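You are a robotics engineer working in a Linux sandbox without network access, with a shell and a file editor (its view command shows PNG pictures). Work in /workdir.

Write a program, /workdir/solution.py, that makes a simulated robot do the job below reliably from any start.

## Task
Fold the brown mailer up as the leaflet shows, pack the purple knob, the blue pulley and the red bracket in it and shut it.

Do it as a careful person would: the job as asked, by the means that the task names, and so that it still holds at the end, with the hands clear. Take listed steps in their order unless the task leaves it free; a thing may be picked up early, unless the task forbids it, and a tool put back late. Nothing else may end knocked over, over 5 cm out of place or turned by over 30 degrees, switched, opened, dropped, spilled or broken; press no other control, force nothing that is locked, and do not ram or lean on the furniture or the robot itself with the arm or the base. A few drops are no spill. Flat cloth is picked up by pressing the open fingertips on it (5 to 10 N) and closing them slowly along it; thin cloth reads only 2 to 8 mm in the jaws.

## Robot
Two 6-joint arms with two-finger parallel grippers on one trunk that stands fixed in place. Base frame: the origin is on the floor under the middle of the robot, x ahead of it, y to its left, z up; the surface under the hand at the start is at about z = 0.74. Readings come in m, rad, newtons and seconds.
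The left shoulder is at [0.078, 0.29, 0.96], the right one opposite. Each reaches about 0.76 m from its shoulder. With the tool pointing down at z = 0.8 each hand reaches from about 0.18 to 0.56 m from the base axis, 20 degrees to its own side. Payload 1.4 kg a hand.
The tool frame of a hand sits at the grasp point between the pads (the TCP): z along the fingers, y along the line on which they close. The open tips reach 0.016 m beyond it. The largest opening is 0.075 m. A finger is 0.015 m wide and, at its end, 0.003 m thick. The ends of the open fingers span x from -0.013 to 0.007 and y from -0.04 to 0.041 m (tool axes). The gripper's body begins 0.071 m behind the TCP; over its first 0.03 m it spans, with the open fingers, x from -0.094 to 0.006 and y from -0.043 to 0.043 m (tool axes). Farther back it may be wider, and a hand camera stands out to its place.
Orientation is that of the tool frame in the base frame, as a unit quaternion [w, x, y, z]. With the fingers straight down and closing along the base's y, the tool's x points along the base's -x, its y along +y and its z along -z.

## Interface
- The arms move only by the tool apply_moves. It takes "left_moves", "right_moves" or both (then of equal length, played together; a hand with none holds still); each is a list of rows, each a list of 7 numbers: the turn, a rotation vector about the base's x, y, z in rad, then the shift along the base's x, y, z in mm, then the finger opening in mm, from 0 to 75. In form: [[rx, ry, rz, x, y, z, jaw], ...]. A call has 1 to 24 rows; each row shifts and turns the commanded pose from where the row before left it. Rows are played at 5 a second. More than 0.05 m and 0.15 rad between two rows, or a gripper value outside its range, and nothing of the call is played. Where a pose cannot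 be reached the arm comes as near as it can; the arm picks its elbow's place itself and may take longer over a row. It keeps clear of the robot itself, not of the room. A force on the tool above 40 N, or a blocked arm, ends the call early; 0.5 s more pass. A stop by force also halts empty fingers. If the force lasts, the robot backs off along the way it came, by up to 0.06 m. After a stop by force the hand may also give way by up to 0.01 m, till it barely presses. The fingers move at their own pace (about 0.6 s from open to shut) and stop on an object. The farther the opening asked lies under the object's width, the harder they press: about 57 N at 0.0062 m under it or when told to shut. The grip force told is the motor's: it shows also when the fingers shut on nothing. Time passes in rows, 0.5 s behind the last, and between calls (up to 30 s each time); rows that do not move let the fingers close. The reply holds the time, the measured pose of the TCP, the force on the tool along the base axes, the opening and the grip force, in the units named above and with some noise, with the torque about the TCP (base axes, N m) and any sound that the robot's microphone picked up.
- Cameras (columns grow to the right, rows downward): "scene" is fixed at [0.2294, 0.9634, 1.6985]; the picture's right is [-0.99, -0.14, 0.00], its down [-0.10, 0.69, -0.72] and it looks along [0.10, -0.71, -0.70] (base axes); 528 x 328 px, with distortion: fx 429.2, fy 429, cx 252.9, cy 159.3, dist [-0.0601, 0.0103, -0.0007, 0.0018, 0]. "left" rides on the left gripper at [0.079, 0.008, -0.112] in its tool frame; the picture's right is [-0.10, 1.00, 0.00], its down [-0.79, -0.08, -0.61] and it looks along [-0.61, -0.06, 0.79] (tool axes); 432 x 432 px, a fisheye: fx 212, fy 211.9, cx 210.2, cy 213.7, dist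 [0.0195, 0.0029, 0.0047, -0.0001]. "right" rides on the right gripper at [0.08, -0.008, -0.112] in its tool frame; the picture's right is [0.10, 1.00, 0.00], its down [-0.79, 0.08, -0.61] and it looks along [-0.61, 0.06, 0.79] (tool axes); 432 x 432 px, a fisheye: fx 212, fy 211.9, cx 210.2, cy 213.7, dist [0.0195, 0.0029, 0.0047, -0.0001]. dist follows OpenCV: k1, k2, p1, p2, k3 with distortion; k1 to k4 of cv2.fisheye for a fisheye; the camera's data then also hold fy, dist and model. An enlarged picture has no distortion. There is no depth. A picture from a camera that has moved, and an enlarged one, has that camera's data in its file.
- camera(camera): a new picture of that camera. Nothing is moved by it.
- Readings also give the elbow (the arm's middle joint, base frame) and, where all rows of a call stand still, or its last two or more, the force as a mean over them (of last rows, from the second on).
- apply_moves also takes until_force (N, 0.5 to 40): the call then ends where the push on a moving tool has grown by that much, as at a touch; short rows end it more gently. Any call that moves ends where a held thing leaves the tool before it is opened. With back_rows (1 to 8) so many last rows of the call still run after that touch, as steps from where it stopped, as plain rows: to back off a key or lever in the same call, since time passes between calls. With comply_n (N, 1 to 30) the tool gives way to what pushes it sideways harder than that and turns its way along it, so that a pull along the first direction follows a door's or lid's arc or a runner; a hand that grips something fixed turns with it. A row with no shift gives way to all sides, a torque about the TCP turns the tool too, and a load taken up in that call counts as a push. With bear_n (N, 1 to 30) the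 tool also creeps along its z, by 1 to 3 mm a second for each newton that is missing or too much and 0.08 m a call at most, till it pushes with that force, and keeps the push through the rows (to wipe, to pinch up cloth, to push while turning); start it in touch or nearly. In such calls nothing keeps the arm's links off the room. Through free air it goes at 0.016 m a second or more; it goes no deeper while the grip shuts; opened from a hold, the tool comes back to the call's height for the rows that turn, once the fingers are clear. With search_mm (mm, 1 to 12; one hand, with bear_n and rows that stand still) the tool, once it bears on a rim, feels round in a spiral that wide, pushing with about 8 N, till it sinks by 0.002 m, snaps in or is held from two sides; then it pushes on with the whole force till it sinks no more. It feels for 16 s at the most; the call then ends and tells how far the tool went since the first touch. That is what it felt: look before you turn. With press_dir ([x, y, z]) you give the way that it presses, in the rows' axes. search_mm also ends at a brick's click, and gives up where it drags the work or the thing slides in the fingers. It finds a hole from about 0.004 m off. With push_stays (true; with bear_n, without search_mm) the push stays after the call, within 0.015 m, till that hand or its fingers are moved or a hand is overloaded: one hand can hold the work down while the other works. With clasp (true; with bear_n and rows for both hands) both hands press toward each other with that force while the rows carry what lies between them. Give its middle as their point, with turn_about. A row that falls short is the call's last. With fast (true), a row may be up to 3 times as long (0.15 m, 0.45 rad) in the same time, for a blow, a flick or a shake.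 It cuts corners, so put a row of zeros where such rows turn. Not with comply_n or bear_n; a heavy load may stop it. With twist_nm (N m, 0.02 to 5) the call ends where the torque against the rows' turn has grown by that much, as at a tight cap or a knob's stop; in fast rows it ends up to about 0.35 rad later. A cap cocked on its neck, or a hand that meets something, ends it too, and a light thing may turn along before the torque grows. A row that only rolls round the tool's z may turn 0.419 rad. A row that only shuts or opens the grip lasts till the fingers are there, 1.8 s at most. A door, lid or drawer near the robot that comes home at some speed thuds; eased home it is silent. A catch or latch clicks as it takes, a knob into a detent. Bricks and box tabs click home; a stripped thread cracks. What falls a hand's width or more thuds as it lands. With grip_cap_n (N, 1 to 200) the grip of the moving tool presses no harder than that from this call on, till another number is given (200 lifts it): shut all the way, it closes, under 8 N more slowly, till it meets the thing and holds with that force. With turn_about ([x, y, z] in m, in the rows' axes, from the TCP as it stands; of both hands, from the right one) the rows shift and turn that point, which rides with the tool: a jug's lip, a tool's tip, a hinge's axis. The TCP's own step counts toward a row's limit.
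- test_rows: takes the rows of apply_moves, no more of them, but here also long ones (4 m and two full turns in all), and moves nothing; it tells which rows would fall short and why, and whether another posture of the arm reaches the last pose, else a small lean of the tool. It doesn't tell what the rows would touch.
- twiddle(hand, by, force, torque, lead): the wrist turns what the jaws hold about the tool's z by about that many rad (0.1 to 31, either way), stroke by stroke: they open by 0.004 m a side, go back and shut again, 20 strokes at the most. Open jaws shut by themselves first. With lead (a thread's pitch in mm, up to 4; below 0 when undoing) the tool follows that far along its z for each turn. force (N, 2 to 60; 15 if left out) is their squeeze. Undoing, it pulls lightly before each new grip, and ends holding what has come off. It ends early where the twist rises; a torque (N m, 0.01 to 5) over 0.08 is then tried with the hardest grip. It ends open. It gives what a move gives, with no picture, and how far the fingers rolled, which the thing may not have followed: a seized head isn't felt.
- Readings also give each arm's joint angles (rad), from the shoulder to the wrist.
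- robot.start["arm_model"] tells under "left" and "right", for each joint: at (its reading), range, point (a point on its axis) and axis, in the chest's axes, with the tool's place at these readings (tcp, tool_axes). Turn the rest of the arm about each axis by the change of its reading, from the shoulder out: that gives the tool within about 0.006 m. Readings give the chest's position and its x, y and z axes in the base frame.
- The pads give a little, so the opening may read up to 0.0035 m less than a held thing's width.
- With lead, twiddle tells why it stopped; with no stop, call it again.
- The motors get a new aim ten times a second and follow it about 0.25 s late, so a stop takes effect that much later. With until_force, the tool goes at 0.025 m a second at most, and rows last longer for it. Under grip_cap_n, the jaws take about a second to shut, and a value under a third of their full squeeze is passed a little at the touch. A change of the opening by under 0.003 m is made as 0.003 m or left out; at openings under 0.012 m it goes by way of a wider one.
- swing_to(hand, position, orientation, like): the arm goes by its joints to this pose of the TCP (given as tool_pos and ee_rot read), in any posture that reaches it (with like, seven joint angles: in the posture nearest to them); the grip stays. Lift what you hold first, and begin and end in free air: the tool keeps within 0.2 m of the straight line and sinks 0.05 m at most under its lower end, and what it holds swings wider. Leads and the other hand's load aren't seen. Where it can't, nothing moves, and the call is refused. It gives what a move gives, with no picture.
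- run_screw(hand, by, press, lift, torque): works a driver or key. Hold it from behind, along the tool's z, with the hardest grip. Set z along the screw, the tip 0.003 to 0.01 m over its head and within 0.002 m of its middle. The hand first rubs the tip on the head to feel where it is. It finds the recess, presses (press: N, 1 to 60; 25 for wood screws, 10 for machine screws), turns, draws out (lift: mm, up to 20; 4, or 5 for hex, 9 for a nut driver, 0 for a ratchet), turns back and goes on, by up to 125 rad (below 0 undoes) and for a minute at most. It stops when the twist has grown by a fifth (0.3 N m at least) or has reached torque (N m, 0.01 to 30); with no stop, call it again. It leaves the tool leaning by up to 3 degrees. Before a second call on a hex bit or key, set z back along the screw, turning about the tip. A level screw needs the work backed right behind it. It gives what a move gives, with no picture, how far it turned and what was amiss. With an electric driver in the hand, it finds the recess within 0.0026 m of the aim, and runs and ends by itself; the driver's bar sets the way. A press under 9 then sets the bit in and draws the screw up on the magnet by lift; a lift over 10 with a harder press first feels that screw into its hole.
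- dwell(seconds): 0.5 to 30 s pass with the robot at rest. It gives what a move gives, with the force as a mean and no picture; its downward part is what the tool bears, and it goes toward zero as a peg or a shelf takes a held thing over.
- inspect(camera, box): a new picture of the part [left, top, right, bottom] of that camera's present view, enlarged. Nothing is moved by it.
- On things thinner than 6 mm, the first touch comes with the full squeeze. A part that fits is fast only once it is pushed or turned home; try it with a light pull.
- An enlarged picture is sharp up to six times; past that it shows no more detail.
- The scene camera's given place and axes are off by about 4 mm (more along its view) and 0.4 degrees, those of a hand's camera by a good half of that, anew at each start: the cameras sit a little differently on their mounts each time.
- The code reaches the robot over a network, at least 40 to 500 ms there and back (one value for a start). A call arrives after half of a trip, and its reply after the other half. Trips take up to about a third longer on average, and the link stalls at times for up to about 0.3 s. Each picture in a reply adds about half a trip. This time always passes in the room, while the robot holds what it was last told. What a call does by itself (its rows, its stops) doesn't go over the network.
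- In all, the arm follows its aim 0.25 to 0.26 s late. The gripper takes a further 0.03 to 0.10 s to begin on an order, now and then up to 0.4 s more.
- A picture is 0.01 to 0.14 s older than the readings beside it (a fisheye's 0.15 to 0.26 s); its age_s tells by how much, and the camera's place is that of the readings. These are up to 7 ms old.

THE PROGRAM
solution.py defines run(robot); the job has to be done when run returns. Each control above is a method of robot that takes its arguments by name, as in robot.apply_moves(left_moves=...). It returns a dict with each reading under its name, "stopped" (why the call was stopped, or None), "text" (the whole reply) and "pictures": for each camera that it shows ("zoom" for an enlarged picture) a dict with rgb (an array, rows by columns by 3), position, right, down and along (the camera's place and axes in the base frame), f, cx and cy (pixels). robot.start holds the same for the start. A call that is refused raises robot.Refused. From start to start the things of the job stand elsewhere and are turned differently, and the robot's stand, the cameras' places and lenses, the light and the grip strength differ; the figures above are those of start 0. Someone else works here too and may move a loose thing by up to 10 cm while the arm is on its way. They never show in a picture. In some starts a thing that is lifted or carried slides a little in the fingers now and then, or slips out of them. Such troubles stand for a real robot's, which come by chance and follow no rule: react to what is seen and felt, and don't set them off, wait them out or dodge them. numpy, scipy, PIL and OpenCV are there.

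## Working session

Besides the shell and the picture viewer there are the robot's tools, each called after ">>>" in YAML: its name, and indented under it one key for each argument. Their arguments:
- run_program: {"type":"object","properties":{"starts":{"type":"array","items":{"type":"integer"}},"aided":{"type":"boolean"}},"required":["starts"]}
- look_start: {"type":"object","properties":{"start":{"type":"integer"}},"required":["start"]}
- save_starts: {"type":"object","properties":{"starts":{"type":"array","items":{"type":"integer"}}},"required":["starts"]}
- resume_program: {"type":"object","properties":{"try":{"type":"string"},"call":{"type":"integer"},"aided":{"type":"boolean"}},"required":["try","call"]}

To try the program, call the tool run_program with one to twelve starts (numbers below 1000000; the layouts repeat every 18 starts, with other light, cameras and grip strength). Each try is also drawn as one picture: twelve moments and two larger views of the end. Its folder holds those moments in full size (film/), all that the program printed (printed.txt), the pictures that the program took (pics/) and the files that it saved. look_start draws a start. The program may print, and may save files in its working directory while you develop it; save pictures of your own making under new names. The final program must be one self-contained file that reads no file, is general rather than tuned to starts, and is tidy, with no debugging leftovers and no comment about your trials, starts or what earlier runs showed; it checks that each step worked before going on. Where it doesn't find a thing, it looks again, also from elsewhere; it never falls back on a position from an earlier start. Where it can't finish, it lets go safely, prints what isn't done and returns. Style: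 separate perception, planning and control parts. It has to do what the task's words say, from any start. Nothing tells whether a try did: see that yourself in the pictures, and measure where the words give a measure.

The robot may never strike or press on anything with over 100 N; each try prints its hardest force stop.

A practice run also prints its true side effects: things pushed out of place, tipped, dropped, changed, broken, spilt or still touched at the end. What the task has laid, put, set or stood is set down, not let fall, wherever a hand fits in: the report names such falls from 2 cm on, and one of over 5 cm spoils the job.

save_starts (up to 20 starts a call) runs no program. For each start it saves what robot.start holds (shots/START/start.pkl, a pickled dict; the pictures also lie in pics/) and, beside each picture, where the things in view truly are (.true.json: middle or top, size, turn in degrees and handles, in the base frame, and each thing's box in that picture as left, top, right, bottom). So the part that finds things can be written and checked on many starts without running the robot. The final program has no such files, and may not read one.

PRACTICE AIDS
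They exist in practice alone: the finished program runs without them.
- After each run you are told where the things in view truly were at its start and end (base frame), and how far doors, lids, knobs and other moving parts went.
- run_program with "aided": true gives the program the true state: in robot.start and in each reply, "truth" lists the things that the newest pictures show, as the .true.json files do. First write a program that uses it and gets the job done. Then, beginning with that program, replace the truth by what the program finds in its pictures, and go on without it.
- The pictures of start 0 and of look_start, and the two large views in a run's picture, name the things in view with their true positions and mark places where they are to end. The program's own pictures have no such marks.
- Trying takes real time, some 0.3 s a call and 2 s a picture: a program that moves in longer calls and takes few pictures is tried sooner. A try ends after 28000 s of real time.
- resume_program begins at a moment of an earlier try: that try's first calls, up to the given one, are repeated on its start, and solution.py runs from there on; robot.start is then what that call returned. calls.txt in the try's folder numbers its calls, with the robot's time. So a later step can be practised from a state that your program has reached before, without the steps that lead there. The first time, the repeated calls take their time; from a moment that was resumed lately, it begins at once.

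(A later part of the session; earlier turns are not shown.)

```bash
cd /workdir; cat dev/st6.py dev/fast.py dev/tru.py
```

```text
from st5 import *
def att2(yaw,lu,lv): return ry(-lu)@rx(-lv)@rz(yaw)@DOWN
def lidlog(C,tag):
    if C.robot: B,a,e=true_state(C); D=inv(C.B)@B; C.log('  >',tag,' '.join(f'{k}={a[k]:.1f}' for k in('back','lid','tuck','wingL','wingR')),np.round(D[:3,3]).tolist(),np.round(np.degrees(vec(D[:3,:3]))).tolist())
def sync2(C):
    if C.robot: B,A,e=true_state(C); C.B=flat(B); C.ang.update({k:A[k] for k in('front','back','lid','tuck')})
def shifted(C,h,A,d,step=30): return A._replace(T=pose(None,vecm(h,C.B,d))@A.T,push=np.zeros(3),step=step)
def lid_hold(C,h):
    W=dict(back=C.ang['back'],lid=C.ang.get('lid',0)); R=att2(86,0,48); T=pose(R,app(panel_poses(W)['lid'],[119+85,66,1.4])-R@[-1.5,0,TIP])
    k=lambda back,J,F=0,step=20:A_(C,h,T@pose(None,[0,0,-back]),J,(0,0,-F),step)
    C.touch=('lid',)+tuple(side_ang(C,h,wing=0))
    C.move({h:[shifted(C,h,k(75,50),(-70,40,0)),shifted(C,h,k(75,50),(0,25,0)),k(0,50)]},'lidfork')
    C.move({h:[k(0,12),k(0,0),k(0,0),k(0,0,7)]},'lidhold',wait=2); lidlog(C,'held'); C.keep=C.touch
    return k
def tuck(C,h,top=132,wait=30):
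    W=dict(back=C.ang['back'],lid=C.ang.get('lid',0)); C.touch=C.keep+('tuck',)
    def k(t,F=0,J=50,gap=0,step=12):
        A=dict(W,tuck=t); return A_(C,h,against('tuck',A,(238.6+35,22),att2(84,np.interp(t,[0,130],[4,6]),np.interp(t,[0,130],[40,26])),J,1,gap),J,F*panel_poses(A)['tuck'][:3,2],step)
    s=k(0,gap=14,step=25)
    C.move({h:[shifted(C,h,s,(-90,90,30)),shifted(C,h,s,(0,90,30)),s]},'t0')
    C.move({h:[k(0),k(20,2.5),k(40,3),k(60,3.5)]},'t60',ang=dict(tuck=60)); lidlog(C,'60')
    C.move({h:[k(80,4),k(98,4.5)]},'t98',ang=dict(tuck=98)); lidlog(C,'98')
    E=k(top,0,J=30); C.move({h:[k(112,4,J=46),k(124,3,J=36),E]},'tover',ang=dict(tuck=top),wait=2); lidlog(C,'over'); C.dwell(6); lidlog(C,'over')
    C.move({h:[k(112,2,J=44),k(90,1),k(70),shifted(C,h,k(70),(0,60,10))]},'toff',ang=dict(tuck=76)); lidlog(C,'off')
def wing(C,h,J=18):
    W=dict(back=C.ang['back'],lid=C.ang.get('lid',0)); S=lambda **k:side_ang(C,h,**k); C.touch=C.keep+tuple(S(wing=0,lid=0))
    def k(w,F=0,J=60,gap=0,step=12):
        A=dict(W,wingL=w); return A_(C,h,against('wingL',A,(119+68,87+np.interp(w,[90,150],[33,38])),att2(84,np.interp(w,[90,150],[2,9]),np.interp(w,[90,150],[54,56])),J,1,gap),J,F*panel_poses(A)['wingL'][:3,2],step)
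    s=k(0,gap=14,step=25); w0=C.ang.get(tuple(S(wing=0))[0],0)
    C.move({h:[shifted(C,h,s,(-10,50,40)),shifted(C,h,s,(0,40,20)),s]},'w0')
    C.move({h:[k(0),k(20,1),k(40,1.5),k(60,2),k(80,2.5),k(100,3),k(120,3,J=50)]},'w120',ang=S(wing=120)); lidlog(C,'120')
    C.move({h:[k(138,2,J=36),k(150,1,J=26),k(160,0,J=J)]},'wover',ang=S(wing=160),wait=2); lidlog(C,'over'); C.dwell(6); lidlog(C,'over')
    C.move({h:[k(140,1,J=34),k(115,1,J=50),k(90),shifted(C,h,k(90),(0,40,15))]},'woff',ang=S(wing=90)); lidlog(C,'off')
def grab_front(C,h):
    f=Front(C,h,30,22); C.touch=C.touch+('front',); a=C.ang['front']
    C.move({h:[shifted(C,h,f(a,jaw=40,back=60),(0,130,40)),f(a,jaw=40,back=60,step=30),f(a,jaw=40)]},'ffork'); C.move({h:[f(a,jaw=12),f(a),f(a),f(a,push=(0,0,-10))]},'fgrab',wait=2); C.keep=('front',)
    return f
def backstop(C,h,v=10):
    R=rz(-14)@att2(0,0,54); C.touch=('back','lid','tuck')
    k=lambda gap,step=20:A_(C,h,against('back',dict(back=C.ang['back']),(61.5+30,v),R,gap=gap),0,step=step)
    C.move({h:[shifted(C,h,k(20),(-20,150,70)),shifted(C,h,k(20),(0,130,50)),shifted(C,h,k(20),(0,100,10)),k(20),k(1,8)]},'stop')
def close(C,h,v=-10,top=116):
    b=C.ang['back']; t0=C.ang['tuck']; C.touch=('back','lid','tuck')
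    def k(L,t,lu,J=50,F=0,gap=0,step=10):
        A=dict(back=b,lid=L,tuck=t); return A_(C,h,against('tuck',A,(238.6+28,v),att2(-90,lu,24),J,-1,gap),J,F*panel_poses(A)['tuck'][:3,2],step)
    def p(L,F=0,up=0,step=8):
        A=dict(back=b,lid=L); R=att2(-90,0,24); return A_(C,h,against('lid',A,(119+76,v),R,68,1,up),68,(0,0,-F),step)
    def go(aims,tag,**ang): C.move({h:aims},tag,ang=ang); lidlog(C,tag)
    s=k(0,t0,8,gap=20,step=30)
    go([shifted(C,h,s,(-130,30,-40)),shifted(C,h,s,(-90,10,10)),s],'c0')
    go([k(0,t0,8),k(12,t0,5,F=1),k(25,t0+3,2,F=2),k(38,t0+6,0,F=3)],'c38',lid=38)
    go([k(48,t0+10,0,F=3),k(52,100,0,F=4),k(53,top,0,J=46,F=6)],'c53',lid=53,tuck=top)
    go([k(62,top,10,J=47,F=6),k(71,top-2,20,J=47,F=6)],'c71',lid=71)
    go([p(72,3)],'rel',tuck=98)
    go([p(80,5),p(90,6),p(91,14),p(91,14),p(91,14)],'shut',lid=91,tuck=88); C.dwell(5); lidlog(C,'held')
    go([p(91),p(91,up=40)],'up'); C.dwell(5); lidlog(C,'free')
def exerted(C,h):
    a=C.arm[h]; qc=a.kin.ik(a.cmd,a.q)[0]; F,pt,ax=a.kin.chain(a.q); J=np.cross(ax,app(F,[0,0,TIP])-pt)/1000; w=1/(STIFF*a.lag)
    return np.linalg.lstsq(J*w[:,None],STIFF*(qc-a.q-a.lag*a.dir)*w,rcond=None)[0]
def give(C,h):
    a=C.arm[h]; F,pt,ax=a.kin.chain(a.q); J=np.cross(ax,app(F,[0,0,TIP])-pt); return (J.T/STIFF)@J/1000
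def trimmed(C,h,stages,log=None,limit=18,gain=0.7):
    trim=np.zeros(3)
    for tag,aims,ang in stages:
        aims=[A._replace(push=(A.push+trim)*min(1,limit/max(np.linalg.norm(A.push+trim),1e-9))) for A in aims]
        C.move({h:aims},tag,ang=ang)
        if C.robot:
            trim=trim-gain*np.linalg.solve(give(C,h)+1.0*np.eye(3),C.err(h))
            if log: log(trim)
def where(C,h,panel,finger):
    def log(trim):
        B,a,e=true_state(C); Pn=B@panel_poses(a)[panel]; p=app(inv(Pn)@C.arm[h].true(),[0,SIDE[h]*finger*500*C.r[h+'_grip_width'],TIP]); f=Pn[:3,:3].T@exerted(C,h)
        C.log(f'    tuck {a["tuck"]:.0f} lid {a["lid"]+a["back"]:.0f} d {p[0]-238.6:.0f} z {p[2]:.0f} f',np.round(f,1),'trim',np.round(trim,1),C.r[h+'_grip_force'])
    return log
def tuck2(C,h,top=132):
    W=dict(back=C.ang['back'],lid=C.ang.get('lid',0)); C.touch=C.keep+('tuck',)
    def k(t,w=1,J=50,gap=0,step=12):
        A=dict(W,tuck=t); F=w*0.0078*(0.42*t+11)/0.038
        return A_(C,h,against('tuck',A,(238.6+39,18),att2(np.interp(t,[0,90],[80,74]),np.interp(t,[0,20,50,130],[-10,-8,0,0]),np.interp(t,[0,40,90,130],[40,34,20,18])),J,1,gap),J,F*panel_poses(A)['tuck'][:3,2],step)
    s=k(0,0,gap=14,step=25); C.move({h:[s,k(0,0)]},'t0')
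    trimmed(C,h,[(f't{t}',[k(t-8,J=J),k(t,J=J)],dict(tuck=t)) for t,J in((16,50),(32,50),(48,50),(64,50),(80,50),(96,50),(110,46),(122,40),(top,33))],where(C,h,'tuck',1))
    C.dwell(6); lidlog(C,'over')
    C.move({h:[k(118,.6,J=42),k(100,.3),k(85,.1),k(70,0),shifted(C,h,k(70),(0,60,10))]},'toff',ang=dict(tuck=76)); lidlog(C,'off')
def wing2(C,h,hard=True,J=18):
    W=dict(back=C.ang['back'],lid=C.ang.get('lid',0)); S=lambda **k:side_ang(C,h,**k); C.touch=C.keep+tuple(S(wing=0,lid=0))
    def k(w,F=0,lag=0,J=60,gap=0,step=12):
        A=dict(W,wingL=w); return A_(C,h,against('wingL',A,(119+68,87+np.interp(w,[60,150],[29,38])),att2(84,np.interp(w,[90,150],[2,9]),np.interp(w,[90,150],[54,56])),J,1,gap),J,F*panel_poses(dict(W,wingL=w-lag))['wingL'][:3,2],step)
    s=k(0,gap=14,step=25)
    C.move({h:[shifted(C,h,s,(-10,50,40)),shifted(C,h,s,(0,40,20)),s]},'w0')
    early=[(20,3,10),(40,5,20),(60,5,30)] if hard else [(20,1,0),(40,1.5,0),(60,2,0)]
    C.move({h:[k(0)]+[k(*e) for e in early]},'w60',ang=S(wing=60),wait=1); lidlog(C,'60')
    C.move({h:[k(80,3.5,15),k(100,3),k(120,3,J=50)]},'w120',ang=S(wing=120)); lidlog(C,'120')
    C.move({h:[k(138,2,J=36),k(150,1,J=26),k(160,0,J=J)]},'wover',ang=S(wing=160),wait=2); lidlog(C,'over'); C.dwell(6); lidlog(C,'over')
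    C.move({h:[k(140,1,J=34),k(115,1,J=50),k(90),shifted(C,h,k(90),(0,40,15))]},'woff',ang=S(wing=90)); lidlog(C,'off')
def close2(C,h,v=-10,top=118,lv=26):
    b=C.ang['back']; t0=C.ang['tuck']; C.touch=('back','lid','tuck'); L0=C.ang.get('lid',0)
    def k(L,t,lu,d,F=0,up=0,step=10,J=None):
        """one fingertip on the tuck d from the corner, the other on the lid"""
        A=dict(back=b,lid=L,tuck=t); PT=panel_poses(A); R=att2(-90,lu,lv); y=-R[:,1] if R[0,1]<0 else R[:,1]
        p=app(PT['tuck'],[238.6+d,v,0]); n=PT['lid'][:3,2]; q=app(PT['lid'],[200,v,0]); j=float(np.clip((q-p)@n/(y@n),8,74)) if J is None else J
        return A_(C,h,pose(R,p+y*j/2+[0,0,up]-R@[-1.5,0,TIP]),j,(0,0,-F),step)
    def p(L,F=0,up=0,step=8,J=68):
        A=dict(back=b,lid=L); R=att2(-90,0,lv); return A_(C,h,against('lid',A,(119+76,v),R,J,1,up),J,(0,0,-F),step)
    def go(aims,tag,wait=0,**ang): C.move({h:aims},tag,ang=ang,wait=wait); lidlog(C,tag); C.log('J',[round(a.jaw) for a in aims])
    s=k(L0,t0,0,13,up=25,step=30,J=18)
    go([shifted(C,h,s,(-130,30,-30)),shifted(C,h,s,(-90,10,10)),s],'c0')
    go([k(L0,t0,0,13,J=18),k(L0,t0,0,13,10,J=18),k(8,t0,0,13,12,J=18),k(18,t0,0,13,10,J=18),k(30,t0,0,13,7,J=18)],'c30',lid=30)
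    go([k(42,t0,0,13,4),k(54,t0,0,13,3,J=22)],'c54',wait=4,lid=54)
    go([k(50,t0,0,25,2),k(46,t0,0,38,2)],'deep',lid=46)
    go([k(46,100,2,36,3),k(46,top,6,34,3)],'squeeze',wait=2,lid=46,tuck=top)
    go([k(56,top,14,34,3),k(66,top,22,32,3),k(72,top,28,29,3)],'c72',wait=2,lid=72)
    go([p(73,3)],'rel',tuck=98)
    go([p(80,5),p(90,6),p(91,14),p(91,14),p(91,14)],'shut',lid=91,tuck=88); C.dwell(5); lidlog(C,'held')
    go([p(91),p(91,up=40)],'up'); C.dwell(5); lidlog(C,'free')
def wing3(C,h,J=18,F=4):
    W=dict(back=C.ang['back'],lid=C.ang.get('lid',0)); S=lambda **k:side_ang(C,h,**k); C.touch=C.keep+tuple(S(wing=0,lid=0)); o=OTHER[h]; a=C.arm[o]; H=Aim(a.goal,a.jaw,a.push,10)
    def k(w,F=0,J=60,gap=0,step=12):
        A=dict(W,wingL=w); return A_(C,h,against('wingL',A,(119+72,87+38),att2(84,np.interp(w,[90,150],[2,9]),np.interp(w,[90,150],[54,56])),J,1,gap),J,F*panel_poses(A)['wingL'][:3,2],step)
    def go(aims,tag,**kw): C.move({h:aims,o:[H._replace(push=H.push-0.8*A.push) for A in aims]},tag,**kw); lidlog(C,tag)
    s=k(0,gap=14,step=25)
    C.move({h:[shifted(C,h,s,(-10,50,40)),shifted(C,h,s,(0,40,20)),s]},'w0')
    go([k(0),k(8,F*.7),k(18,F),k(30,F),k(44,F)],'w44',ang=S(wing=44))
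    go([k(58,F),k(72,F),k(86,F*.9)],'w86',ang=S(wing=86))
    go([k(103,F*.8),k(120,F*.75,J=50)],'w120',ang=S(wing=120))
    go([k(138,2,J=36),k(150,1,J=26),k(160,0,J=J)],'wover',ang=S(wing=160),wait=2); C.dwell(6)
    go([k(140,1,J=34),k(115,1,J=50),k(90),shifted(C,h,k(90),(0,40,15))],'woff',ang=S(wing=90))
def close3(C,h,v=-10,top=132,lv=26):
    b=C.ang['back']; t0=C.ang['tuck']; C.touch=('back','lid','tuck'); L0=C.ang.get('lid',0)
    def k(L,t,lu,d,F=0,up=0,step=10,J=None):
        """one fingertip on the tuck d from the corner, the other finger on the lid"""
        A=dict(back=b,lid=L,tuck=t); PT=panel_poses(A); R=att2(-90,lu,lv); y=-R[:,1] if R[0,1]<0 else R[:,1]
        p=app(PT['tuck'],[238.6+d,v,0]); n=PT['lid'][:3,2]; q=app(PT['lid'],[240,v,0]); j=float(np.clip(max((q-p)@n/(y@n),(q-p)@y),8,74)) if J is None else J
        return A_(C,h,pose(R,p+y*j/2+[0,0,up]-R@[-1.5,0,TIP]),j,(0,0,-F),step)
    def p(L,F=0,up=0,step=8,J=62,lu=0):
        A=dict(back=b,lid=L); R=att2(-90,lu,lv); return A_(C,h,against('lid',A,(119+84,v),R,J,1,up),J,(0,0,-F),step)
    def go(aims,tag,wait=0,**ang): C.move({h:aims},tag,ang=ang,wait=wait); lidlog(C,tag); C.log('J',[round(a.jaw) for a in aims])
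    s=k(L0,t0,0,24,up=25,step=30,J=32)
    go([shifted(C,h,s,(-130,30,-30)),shifted(C,h,s,(-90,10,10)),s],'c0')
    go([k(L0,t0,0,24,J=32),k(L0+2,105,0,25,7,J=30),k(L0+5,top,0,30,7)],'caged',tuck=top)
    go([k(14,top,0,30,7),k(24,top,2,30,6),k(36,top,8,30,5)],'c36',lid=36)
    go([k(48,top,16,30,4),k(60,top,24,30,3),k(70,top,30,30,3),k(76,top,33,30,3)],'c76',wait=2,lid=76)
    go([p(76,3,J=50,lu=18),p(77,4)],'rel',tuck=98)
    go([p(83,5),p(90,6),p(91,14),p(91,14),p(91,14)],'shut',lid=91,tuck=88); C.dwell(5); lidlog(C,'held')
    go([p(91),p(91,up=40)],'up'); C.dwell(5); lidlog(C,'free')
"""analytic IK + signed clearances (box frame, left-hand view)"""
from mv import *
from scipy.spatial import ConvexHull
RNG=np.array([[-148,173],[-88,118],[2,175],[-88,88],[2,178],[-118,118.]])
L2=264.; L3=np.hypot(245,60); A3=np.arctan2(60,245)
def ik_left(T):
    """T in the base frame for the left arm. returns q (deg), shoulder, elbow, j4, W, axis5, axis4, reach margin"""
    W=app(T,[-44,0,-166.3]); az=np.arctan2(W[1]-300,W[0]-60); er=np.array([np.cos(az),np.sin(az),0]); et=np.array([-er[1],er[0],0]); ez=np.array([0,0,1.])
    z=T[:3,2]; phi=np.arctan2(z[2],z@er); yaw=np.arcsin(np.clip(z@et,-1,1))
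    if phi>1.6: phi-=2*np.pi
    d=np.cos(phi)*er+np.sin(phi)*ez; up=-np.sin(phi)*er+np.cos(phi)*ez
    J4=W-74*d; S=np.array([60,300,960.])+20*er; w=J4-S; r,hh=w@er,w[2]; D=np.hypot(r,hh)
    c=np.clip((D*D+L2*L2-L3*L3)/(2*D*L2),-1,1); e2=np.arctan2(hh,r)+np.arccos(c); E=S+L2*(np.cos(e2)*er+np.sin(e2)*ez)
    e3=np.arctan2((J4-E)[2],(J4-E)@er)-A3
    x=T[:3,0]; q6=np.arctan2(-x@np.cross(up,z),-x@up)
    q=np.degrees([-az,np.pi/2-e2,e2-e3,e3-phi,np.pi/2+yaw,q6])
    return q,S,E,J4,W,up,et,L2+L3-D
def hull(P):
    e=ConvexHull(P).equations; return np.unique(np.round(e,4),axis=0)
_F=hull(FINGER)
def sd_box(P,x,y,z):
    lo=np.array([x[0],y[0],z[0]]); hi=np.array([x[1],y[1],z[1]]); d=np.maximum(lo-P,P-hi)
    return np.linalg.norm(np.maximum(d,0),axis=1)+np.minimum(d.max(1),0)
def sd_cyl(P,a,b,r):
    a=np.asarray(a,float); d=np.asarray(b,float)-a; L=np.linalg.norm(d); d=d/L; t=(P-a)@d; rad=np.linalg.norm(P-a-t[:,None]*d,axis=1)-r; ax=np.abs(t-L/2)-L/2
    return np.hypot(np.maximum(rad,0),np.maximum(ax,0))+np.minimum(np.maximum(rad,ax),0)
class Hand:
    def __init__(s,h,T,jaw):
        s.h,s.T,s.jaw=h,T,jaw; M=np.eye(4) if h=='left' else np.diag([1,-1,1,1.])
        s.q,*g,s.reach=ik_left(M@T@M); S,E,J4,W,up,et=[v*np.diag(M)[:3] for v in g]; s.W=W
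        s.cyl={'j5':(W+20*up,W+85*up,31),'j4':(J4-35*et,J4+35*et,33),'l4':(J4,W+45*up,25),'fore':(E,J4,33),'elb':(E-45*et,E+45*et,40)}
    def margin(s): return min(np.min(s.q-RNG[:,0]),np.min(RNG[:,1]-s.q),s.reach/2)
    def parts(s,P):
        Q=app(inv(s.T),P); o={}
        for n,sg in (('f+',1),('f-',-1)):
            A=Q*[1,sg,1]-[0,s.jaw/2,0]; o[n]=(A@_F[:,:3].T+_F[:,3]).max(1)
            o['rail'+n[1]]=sd_box(A,(-92,6),(-46,36),(-71,-61))
        o['palm']=sd_box(Q,(-96,8),(-45,45),(-96,-71)); o['tube']=sd_cyl(Q,(-44,0,-96),(-44,0,-196),30)
        o['cam']=np.minimum(sd_box(Q,(-14,75),(-14,14),(-128,-116)),sd_box(Q,(66,98),(-24,24),(-138,-100)))
        for k,c in s.cyl.items(): o[k]=sd_cyl(P,*c)
        return o
    def points(s):
        from body import _tube
        return np.concatenate([app(s.T,hand_points(s.jaw)[::2])]+[_tube(*c,24) for c in s.cyl.values()])
def _samples(poly,step=12):
    E=[a+(b-a)*t for a,b in zip(poly,np.roll(poly,-1,0)) for t in np.arange(0,1,step/max(np.linalg.norm(b-a),step))]
    lo,hi=poly.min(0),poly.max(0); G=[(u,v) for u in np.arange(lo[0]+8,hi[0]-4,16) for v in np.arange(lo[1]+8,hi[1]-4,16) if cv2.pointPolygonTest(poly.astype('f4'),(float(u),float(v)),False)>0]
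    P=np.array(E+G); return np.c_[P,np.full(len(P),THICK/2)]
SAMP={k:_samples(v[3]) for k,v in PANELS.items()}
def box_cloud(B,ang):
    PT=panel_poses(ang); return np.concatenate([app(B@PT[k],v) for k,v in SAMP.items()]),np.concatenate([[k]*len(v) for k,v in SAMP.items()])
def report(B,ang,hands,touch=(),cloud=None):
    """name -> clearance; fingers may touch the panels in `touch` and the floor"""
    P,lab=cloud or box_cloud(B,ang); o={}; pts={}; ok=np.isin(lab,list(touch)+['floor'])|(P[:,2]<TABLE+3)
    for H in hands:
        c=H.h[0]; o[c+'.joint']=H.margin(); pts[H.h]=Q=H.points()
        for k,d in H.parts(P).items():
            if k[0]=='f' and len(k)==2: d=np.where(ok,99,d+4)
            i=d.argmin(); o[f'{c}.{k}/{lab[i]}']=d[i]-1.4
        Z=app(inv(H.T),Q)[:,2]; o[c+'.tbl']=Q[Z<-25,2].min()-TABLE
        o[c+'.plat']=np.hypot(np.maximum(Q[:,0]-160,0),np.maximum(Q[:,2]-850,0)).min()-10
    if len(hands)==2:
        for k,d in hands[0].parts(pts[hands[1].h]).items(): o['hh.'+k]=d.min()-4
    return o
def brief(o,lim=15): return ' '.join(f'{k}:{v:.0f}' for k,v in sorted(o.items(),key=lambda t:t[1]) if v<lim)
def search(f,x0,sig,lo,hi,n=40,pop=24,seed=0):
    g=np.random.default_rng(seed); m=np.array(x0,float); s=np.array(sig,float); best=(f(m),m)
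    for it in range(n):
        X=np.clip(m+s*g.standard_normal((pop,len(m))),lo,hi); v=np.array([f(x) for x in X]); i=np.argsort(-v)[:pop//4]
        if v[i[0]]>best[0]: best=(v[i[0]],X[i[0]])
        s=0.75*s+0.25*np.sqrt(((X[i]-m)**2).mean(0)); m=X[i].mean(0)
    return best
def soft(vals,t=3):
    v=np.array(list(vals)); return v.min()-t*np.log(np.exp(-(v-v.min())/t).sum())
def std(x=395,y=0,yaw=0): return pose(rz(yaw),[x,y,TABLE])
def hand(B,h,p,**kw):
    a=aim(B,SIDE[h],p,**kw); return Hand(h,a.T,a.jaw)
if __name__=='__main__':
    C=Mv.load(None,27,53); g=np.random.default_rng(0)
    for h in HANDS:
        for _ in range(3):
            q=np.radians([20,20,90,40,90,0]+g.uniform(-40,40,6)); H=Hand(h,C.arm[h].kin.fk(q),0); print(h,np.round(H.q-np.degrees(q),1))
    t=time.time(); B=std(); cl=box_cloud(B,dict(back=80))
    for _ in range(20): o=report(B,None,[hand(B,'left',(-120,0,0),yaw=-90,lean=(0,20)),hand(B,'right',(20,30,3),yaw=-90,lean=(0,36))],cloud=cl)
    print((time.time()-t)/20,brief(o))
"""truth helpers for the new program"""
import numpy as np, cv2, sys
from scipy.optimize import least_squares
np.set_printoptions(precision=1,suppress=True,linewidth=200)
NAMES={'front':'front wall','back':'back wall','lid':'lid','tuck':'tuck flap'}; PIV={'front':(-61.5,0),'back':(61.5,0),'lid':(119,0),'tuck':(238.6,0)}
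for n,w,s in (('','left',1),('_r','right',-1)):
    NAMES.update({'back_ear'+n:w+' back ear','front_ear'+n:w+' front ear','outer'+n:w+' outer wall','top'+n:w+' wall top','inner'+n:w+' inner wall','wing'+n:w+' lid wing'})
    PIV.update({'back_ear'+n:(91,95*s),'front_ear'+n:(-91.3,95*s),'outer'+n:(0,98.3*s),'top'+n:(0,156.4*s),'inner'+n:(0,163*s),'wing'+n:(177,87*s)})
def flat_box(P,t): return P.on_table(1000*t['centre'][0],1000*t['centre'][1],(t['yaw']+180)%180-90)
def true_box(P,truth,fresh):
    T={k:truth['brown mailer '+v] for k,v in NAMES.items() if 'brown mailer '+v in fresh}
    A={k:truth['brown mailer '+v]['now'] for k,v in NAMES.items() if 'brown mailer '+v in truth}; free=[k for k in ('front','back','lid') if k not in T]
    m=truth['brown mailer']; B0=flat_box(P,m)
    def un(x): return P.Box(B0@P.make_pose(P.rotation(x[3:6]/200),x[:3]),{**A,**{k:A.get(k,0)+x[6+i] for i,k in enumerate(free)}})
    def res(x):
        b=un(x); r=[P.transform(b.pose,[0,0,1.4])-1000*np.array(m['centre'])] if 'brown mailer' in fresh else []
        for k,t in T.items():
            F=b.panel(k); r.append(P.transform(F,[*PIV[k],1.4])-1000*np.array(t['pivot'])); r.append(60*(F[:3,:3]@P.PANELS[k].axis-t['axis']))
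        return np.r_[np.ravel(r),x[6:]*0.02,x[:6]*0.002]
    return un(least_squares(res,np.zeros(6+len(free)),method='lm' if len(T)>2 else 'trf').x)
def diff(P,a,b):
    """a relative to b, in b's frame"""
    D=P.inverse(b.pose)@a.pose; return np.r_[D[:3,3],np.degrees(P.rotation_vector(D))]
def fmt(v): return ','.join(f'{x:.0f}' for x in v).replace('-0','0')
def overlay(P,pic,boxes,scale=1.5,text='',cols=((0,255,255),(255,0,255),(255,255,0))):
    im=cv2.resize((255*(pic.rgb[:,:,::-1]/255)**0.8).astype(np.uint8),None,fx=scale,fy=scale,interpolation=cv2.INTER_CUBIC)
    for b,c in zip(boxes,cols):
        for L in P.OUTLINE.polygons(b): cv2.polylines(im,[np.clip(((pic.project(L)+.5)*scale-.5)*8,-1e5,1e5).astype(np.int32)],True,c,1,cv2.LINE_AA,3)
    im=im[::-1,::-1].copy() if pic.fisheye else im
    cv2.putText(im,text,(4,16),0,0.55,(0,255,0),1,cv2.LINE_AA); return im
def sheet(ims,cols,path='/workdir/view/a.png'):
    h,w=max(i.shape[0] for i in ims),max(i.shape[1] for i in ims); ims=[np.pad(i,((0,h-i.shape[0]),(0,w-i.shape[1]),(0,0))) for i in ims]
    while len(ims)%cols: ims.append(ims[0]*0)
    cv2.imwrite(path,np.vstack([np.hstack(ims[i:i+cols]) for i in range(0,len(ims),cols)]))
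def start_truth(s):
    import json
    return {t['name']:t for c in ['scene','left','right'] for t in json.load(open(f'/workdir/shots/{s}/pics/000_{c}.true.json'))['things']}
```

```bash
cd /workdir; for r in 022 025 038 041 042 045 049 051 053 056 057 058 059 060; do echo "=== $r"; cat runs/${r}_start13/solution.py; done 2>&1 | cut -c1-260
```

```text
=== 022
import sys; sys.path.insert(0,'/workdir/dev')
from steps import *
def run(robot):
    C=Mv.load(robot,21,20); h='left'; R=49; N=8
    f=at(C,h,yaw=0,lean=(-18,8),jaw=46,finger=1); P=lambda x,z:(197,86+x,z)
    up,down=hold(C,'right',165,10,force=18,yaw=0,lean=(-18,22),jaw=0)
    C.move({h:[f(P(R,0),push=(0,-N,-3))],'right':down[1:]},'pre')
    for a in (5,10,15,20,25,30,36,42):
        C.move({h:[f(P(R*cosd(a),R*sind(a)),push=(0,-N,0),step=4)]},f'a{a}')
        if robot: C.log('tip',round(R*sind(a)+local_err(C,h)[2],1),'card',round(R*sind(truth_angles(C)['wingL']),1))
    C.move({h:[f(P(R*cosd(42)+5,R*sind(42))),f(P(60,30))]},'off')
=== 025
import sys; sys.path.insert(0,'/workdir/dev')
from steps import *
def run(robot):
    C=Mv.load(robot,22,30); back_pinch(C)
=== 038
import sys; sys.path.insert(0,'/workdir/dev')
from steps import *
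def run(robot):
    C=Mv.load(robot,22,30); back3(C)
=== 041
import sys; sys.path.insert(0,'/workdir/dev')
from st3 import *
def run(robot):
    C=Mv.load(robot,40,52); g=Wing(C,'left',179.9); g.dv=4.6; front_tilt(C,g); front_pinch(C,g)
=== 042
import sys; sys.path.insert(0,'/workdir/dev')
from st4 import *
def run(robot):
    C=Mv.load(robot,41,64); B,A,e=true_state(C); C.B=flat(B); C.ang=dict(front=85,back=78); f=Front(C,'right',40,26,25)
    C.move({'right':[f(85,push=(0,0,-12))]},'hold'); sync(C,f)
    ears(C,'left'); sync(C); flap(C,'left',f,u=-26)
=== 045
import sys; sys.path.insert(0,'/workdir/dev')
from st5 import *
def run(robot):
    C=Mv.load(robot,43,98); f=Front(C,'right',56,22); sync(C,f); h='left'; p=at(C,h,lean=(-10,50)); k=curler(C,h)
    C.touch=('innerL','outerL','topL')
    C.move({h:[k(36,F=1),k(46,F=1)],'right':[f(92,push=(0,0,-12))]},'46',wait=3,ang=dict(outerL=46))
    C.move({h:[k(30),k(12),p((-32,245,10)),p((-25,250,70))]},'off',ang=dict(outerL=18)); full(C,'off')
    nudge2(C,h)
    roll(C,h,f)
=== 049
import sys; sys.path.insert(0,'/workdir/dev')
from st5 import *
def run(robot):
    C=Mv.load(robot,43,48); h,o='left','right'; g=Wing(C,'left',179.9); g.dv=4.6; fore=30
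    C.touch=('wingL','lid','back'); C.ang=dict(back=135,lid=0,wingL=0); p=at(C,o,yaw=-55,lean=(0,22))
    def k(a,F,dz=0):
        n=np.array([-sind(a-8),0,cosd(a-8)]) if 0 else np.array([-sind(a+6),0,cosd(a+6)])
        return p((61.5+49*cosd(a)+1.4*sind(a)+(4+dz)*sind(a),30,1.4+49*sind(a)-(1.4+dz)*cosd(a)),push=F*n,step=30 if dz else 8)
    C.move({o:[p((42,130,70)),k(135,0,16),k(136,3)]},'land'); full(C,'land')
    for a,F in ((141,7),(145,11),(149,15),(153,19)):
        C.move({o:[k(a,F)],h:[g(a,-2,fore,lid=-6,push=(0.35*F,0,-4))]},f'F{F}',ang=dict(back=a,lid=-4),wait=8); full(C,'F')
    C.dwell(6); full(C,'held'); C.shot('held',o)
    C.move({o:[k(146,0),k(140,0,25),p((36,130,70)),p((30,230,100))],h:[g(142,0,fore,lid=-6,push=(0,0,-5))]},'off',ang=dict(back=136,lid=0))
    C.move({h:[g(125,0,fore,lid=-4,push=(0,0,-4)),g(105,0,fore,lid=-3,push=(0,0,-2)),g(92,2,fore,lid=-1)],o:[at(C,o,yaw=-40,lean=(-15,25))((-110,190,160))]},'90',ang=dict(back=90,lid=-1))
    C.move({h:let_go(C,h)},'let go'); full(C,'free')
=== 051
import sys; sys.path.insert(0,'/workdir/dev')
from st5 import *
def run(robot):
    C=Mv.load(robot,50,158); sync(C); h,o='left','right'; C.touch=('innerL','outerL','topL','fearL','bearL','front'); C.ang.update(back=83.5,front=83,topL=74,innerL=105)
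    a=C.arm[h]; G=a.true(); p=at(C,h,yaw=-80,lean=(-18,0))
    C.move({h:[Aim(G,30,np.zeros(3),20),Aim(G@pose(None,[0,0,-60]),30,np.zeros(3),20),p((-10,93,80))],o:[at(C,o,yaw=-60,lean=(-10,25))((-100,140,100))]},'pre',grip_cap_n=200); full(C,'pre')
    C.move({h:[p((-5,93,62),step=6),p((-5,93,61),push=(0,0,-4))]},'land',wait=2); full(C,'land')
    for F in (8,13,19): C.move({h:[p((-5,93,61),push=(0,0,-F))]},f'F{F}',wait=3); full(C,'F')
    C.dwell(5); full(C,'held'); C.dwell(5); full(C,'held'); C.shot('held',o)
    C.move({h:[p((-5,93,62)),p((-10,93,85))]},'off'); full(C,'off')
=== 053
import sys; sys.path.insert(0,'/workdir/dev')
from st5 import *
def run(robot):
    C=Mv.load(robot,52,199); h,o='right','left'; n='R'
    p=at(C,h,lean=(-24,0))
    def go(aims,tag,**kw):
        C.move(aims,tag,**kw); full(C,tag,n)
        if robot:
            B,a,e=true_state(C); T=mir(h,inv(B)@C.arm[h].true()); w=1000*C.r[h+'_grip_width']; C.log('   in',np.round(app(T,[0,-w/2,16]),1),'out',np.round(app(T,[0,w/2,16]),1),C.r[h+'_grip_force'])
    go({h:[p((-22,99.7-17,22),jaw=34),p((-22,99.7-17,3),jaw=34,step=6),p((-22,99.7-17,3),jaw=34,push=(0,0,-6))]},'low',wait=2)
    go({h:[p((-22,99.7-17,5),jaw=34),p((-22,99.7-12,5),jaw=20),p((-22,95,5),jaw=0)]},'shut',wait=4)
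    go({h:[p((-22,95,5),jaw=0)]},'shut',wait=2)
    if robot and C.r[h+'_grip_width']>0.0105: return
    go({h:[p((-22,95,5),jaw=30),p((-22,95,5),jaw=30),p((-28,95,70),jaw=30)]},'open')
    p=at(C,h,yaw=-70,lean=(-18,0))
    go({h:[p((-10,93,80))]},'pre')
    go({h:[p((-5,93,62),step=6),p((-5,93,61),push=(0,0,-19))]},'press',wait=5)
    go({h:[p((-5,93,62)),p((-10,93,85))]},'off')
=== 056
import sys; sys.path.insert(0,'/workdir/dev')
from st6 import *
def run(robot):
    C=Mv.load(robot,55,225); a,b='left','right'; C.keep=('lid','wingL')
    sync2(C); tuck2(C,b)
=== 057
import sys; sys.path.insert(0,'/workdir/dev')
from st6 import *
def run(robot):
    C=Mv.load(robot,55,225); a,b='left','right'; C.keep=('lid','wingL')
    sync2(C); tuck2(C,b)
=== 058
import sys; sys.path.insert(0,'/workdir/dev')
from st6 import *
def run(robot):
    C=Mv.load(robot,57,248); a,b='left','right'; C.keep=('lid','wingL'); C.ang['tuck']=87
    sync2(C); wing(C,b); sync2(C)
    f=grab_front(C,b)
    C.move({a:let_go(C,a,50,75)},'lidfree'); sync2(C); wing(C,a); sync2(C)
    backstop(C,a)
    C.move({b:let_go(C,b,36,50)},'free'); sync2(C); C.snap('pre'); close(C,b); C.snap('end'); C.shot('end',b)
=== 059
import sys; sys.path.insert(0,'/workdir/dev')
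from st6 import *
def run(robot):
    C=Mv.load(robot,57,248); a,b='left','right'; C.keep=('lid','wingL'); C.ang['tuck']=87
    sync2(C); wing2(C,b); sync2(C)
    f=grab_front(C,b)
    C.move({a:let_go(C,a,50,75)},'lidfree'); sync2(C); wing2(C,a,False); sync2(C)
    C.move({a:[at(C,a,yaw=0,lean=(0,50))((0,200,100))],b:let_go(C,b,36,50)},'free'); sync2(C); close2(C,b); C.shot('end',a); C.shot('end',b)
=== 060
import sys; sys.path.insert(0,'/workdir/dev')
from st6 import *
def run(robot):
    C=Mv.load(robot,57,248); a,b='left','right'; C.keep=('lid','wingL'); C.ang['tuck']=87
    sync2(C); wing3(C,b); sync2(C)
    if robot and true_state(C)[1]['wingR']<80: return
    f=grab_front(C,b)
    C.move({a:let_go(C,a,50,75)},'lidfree'); sync2(C); wing3(C,a); sync2(C)
    C.move({a:[at(C,a,yaw=0,lean=(0,50))((0,200,100))],b:let_go(C,b,36,50)},'free'); sync2(C); close3(C,b); C.shot('end',a); C.shot('end',b)
```

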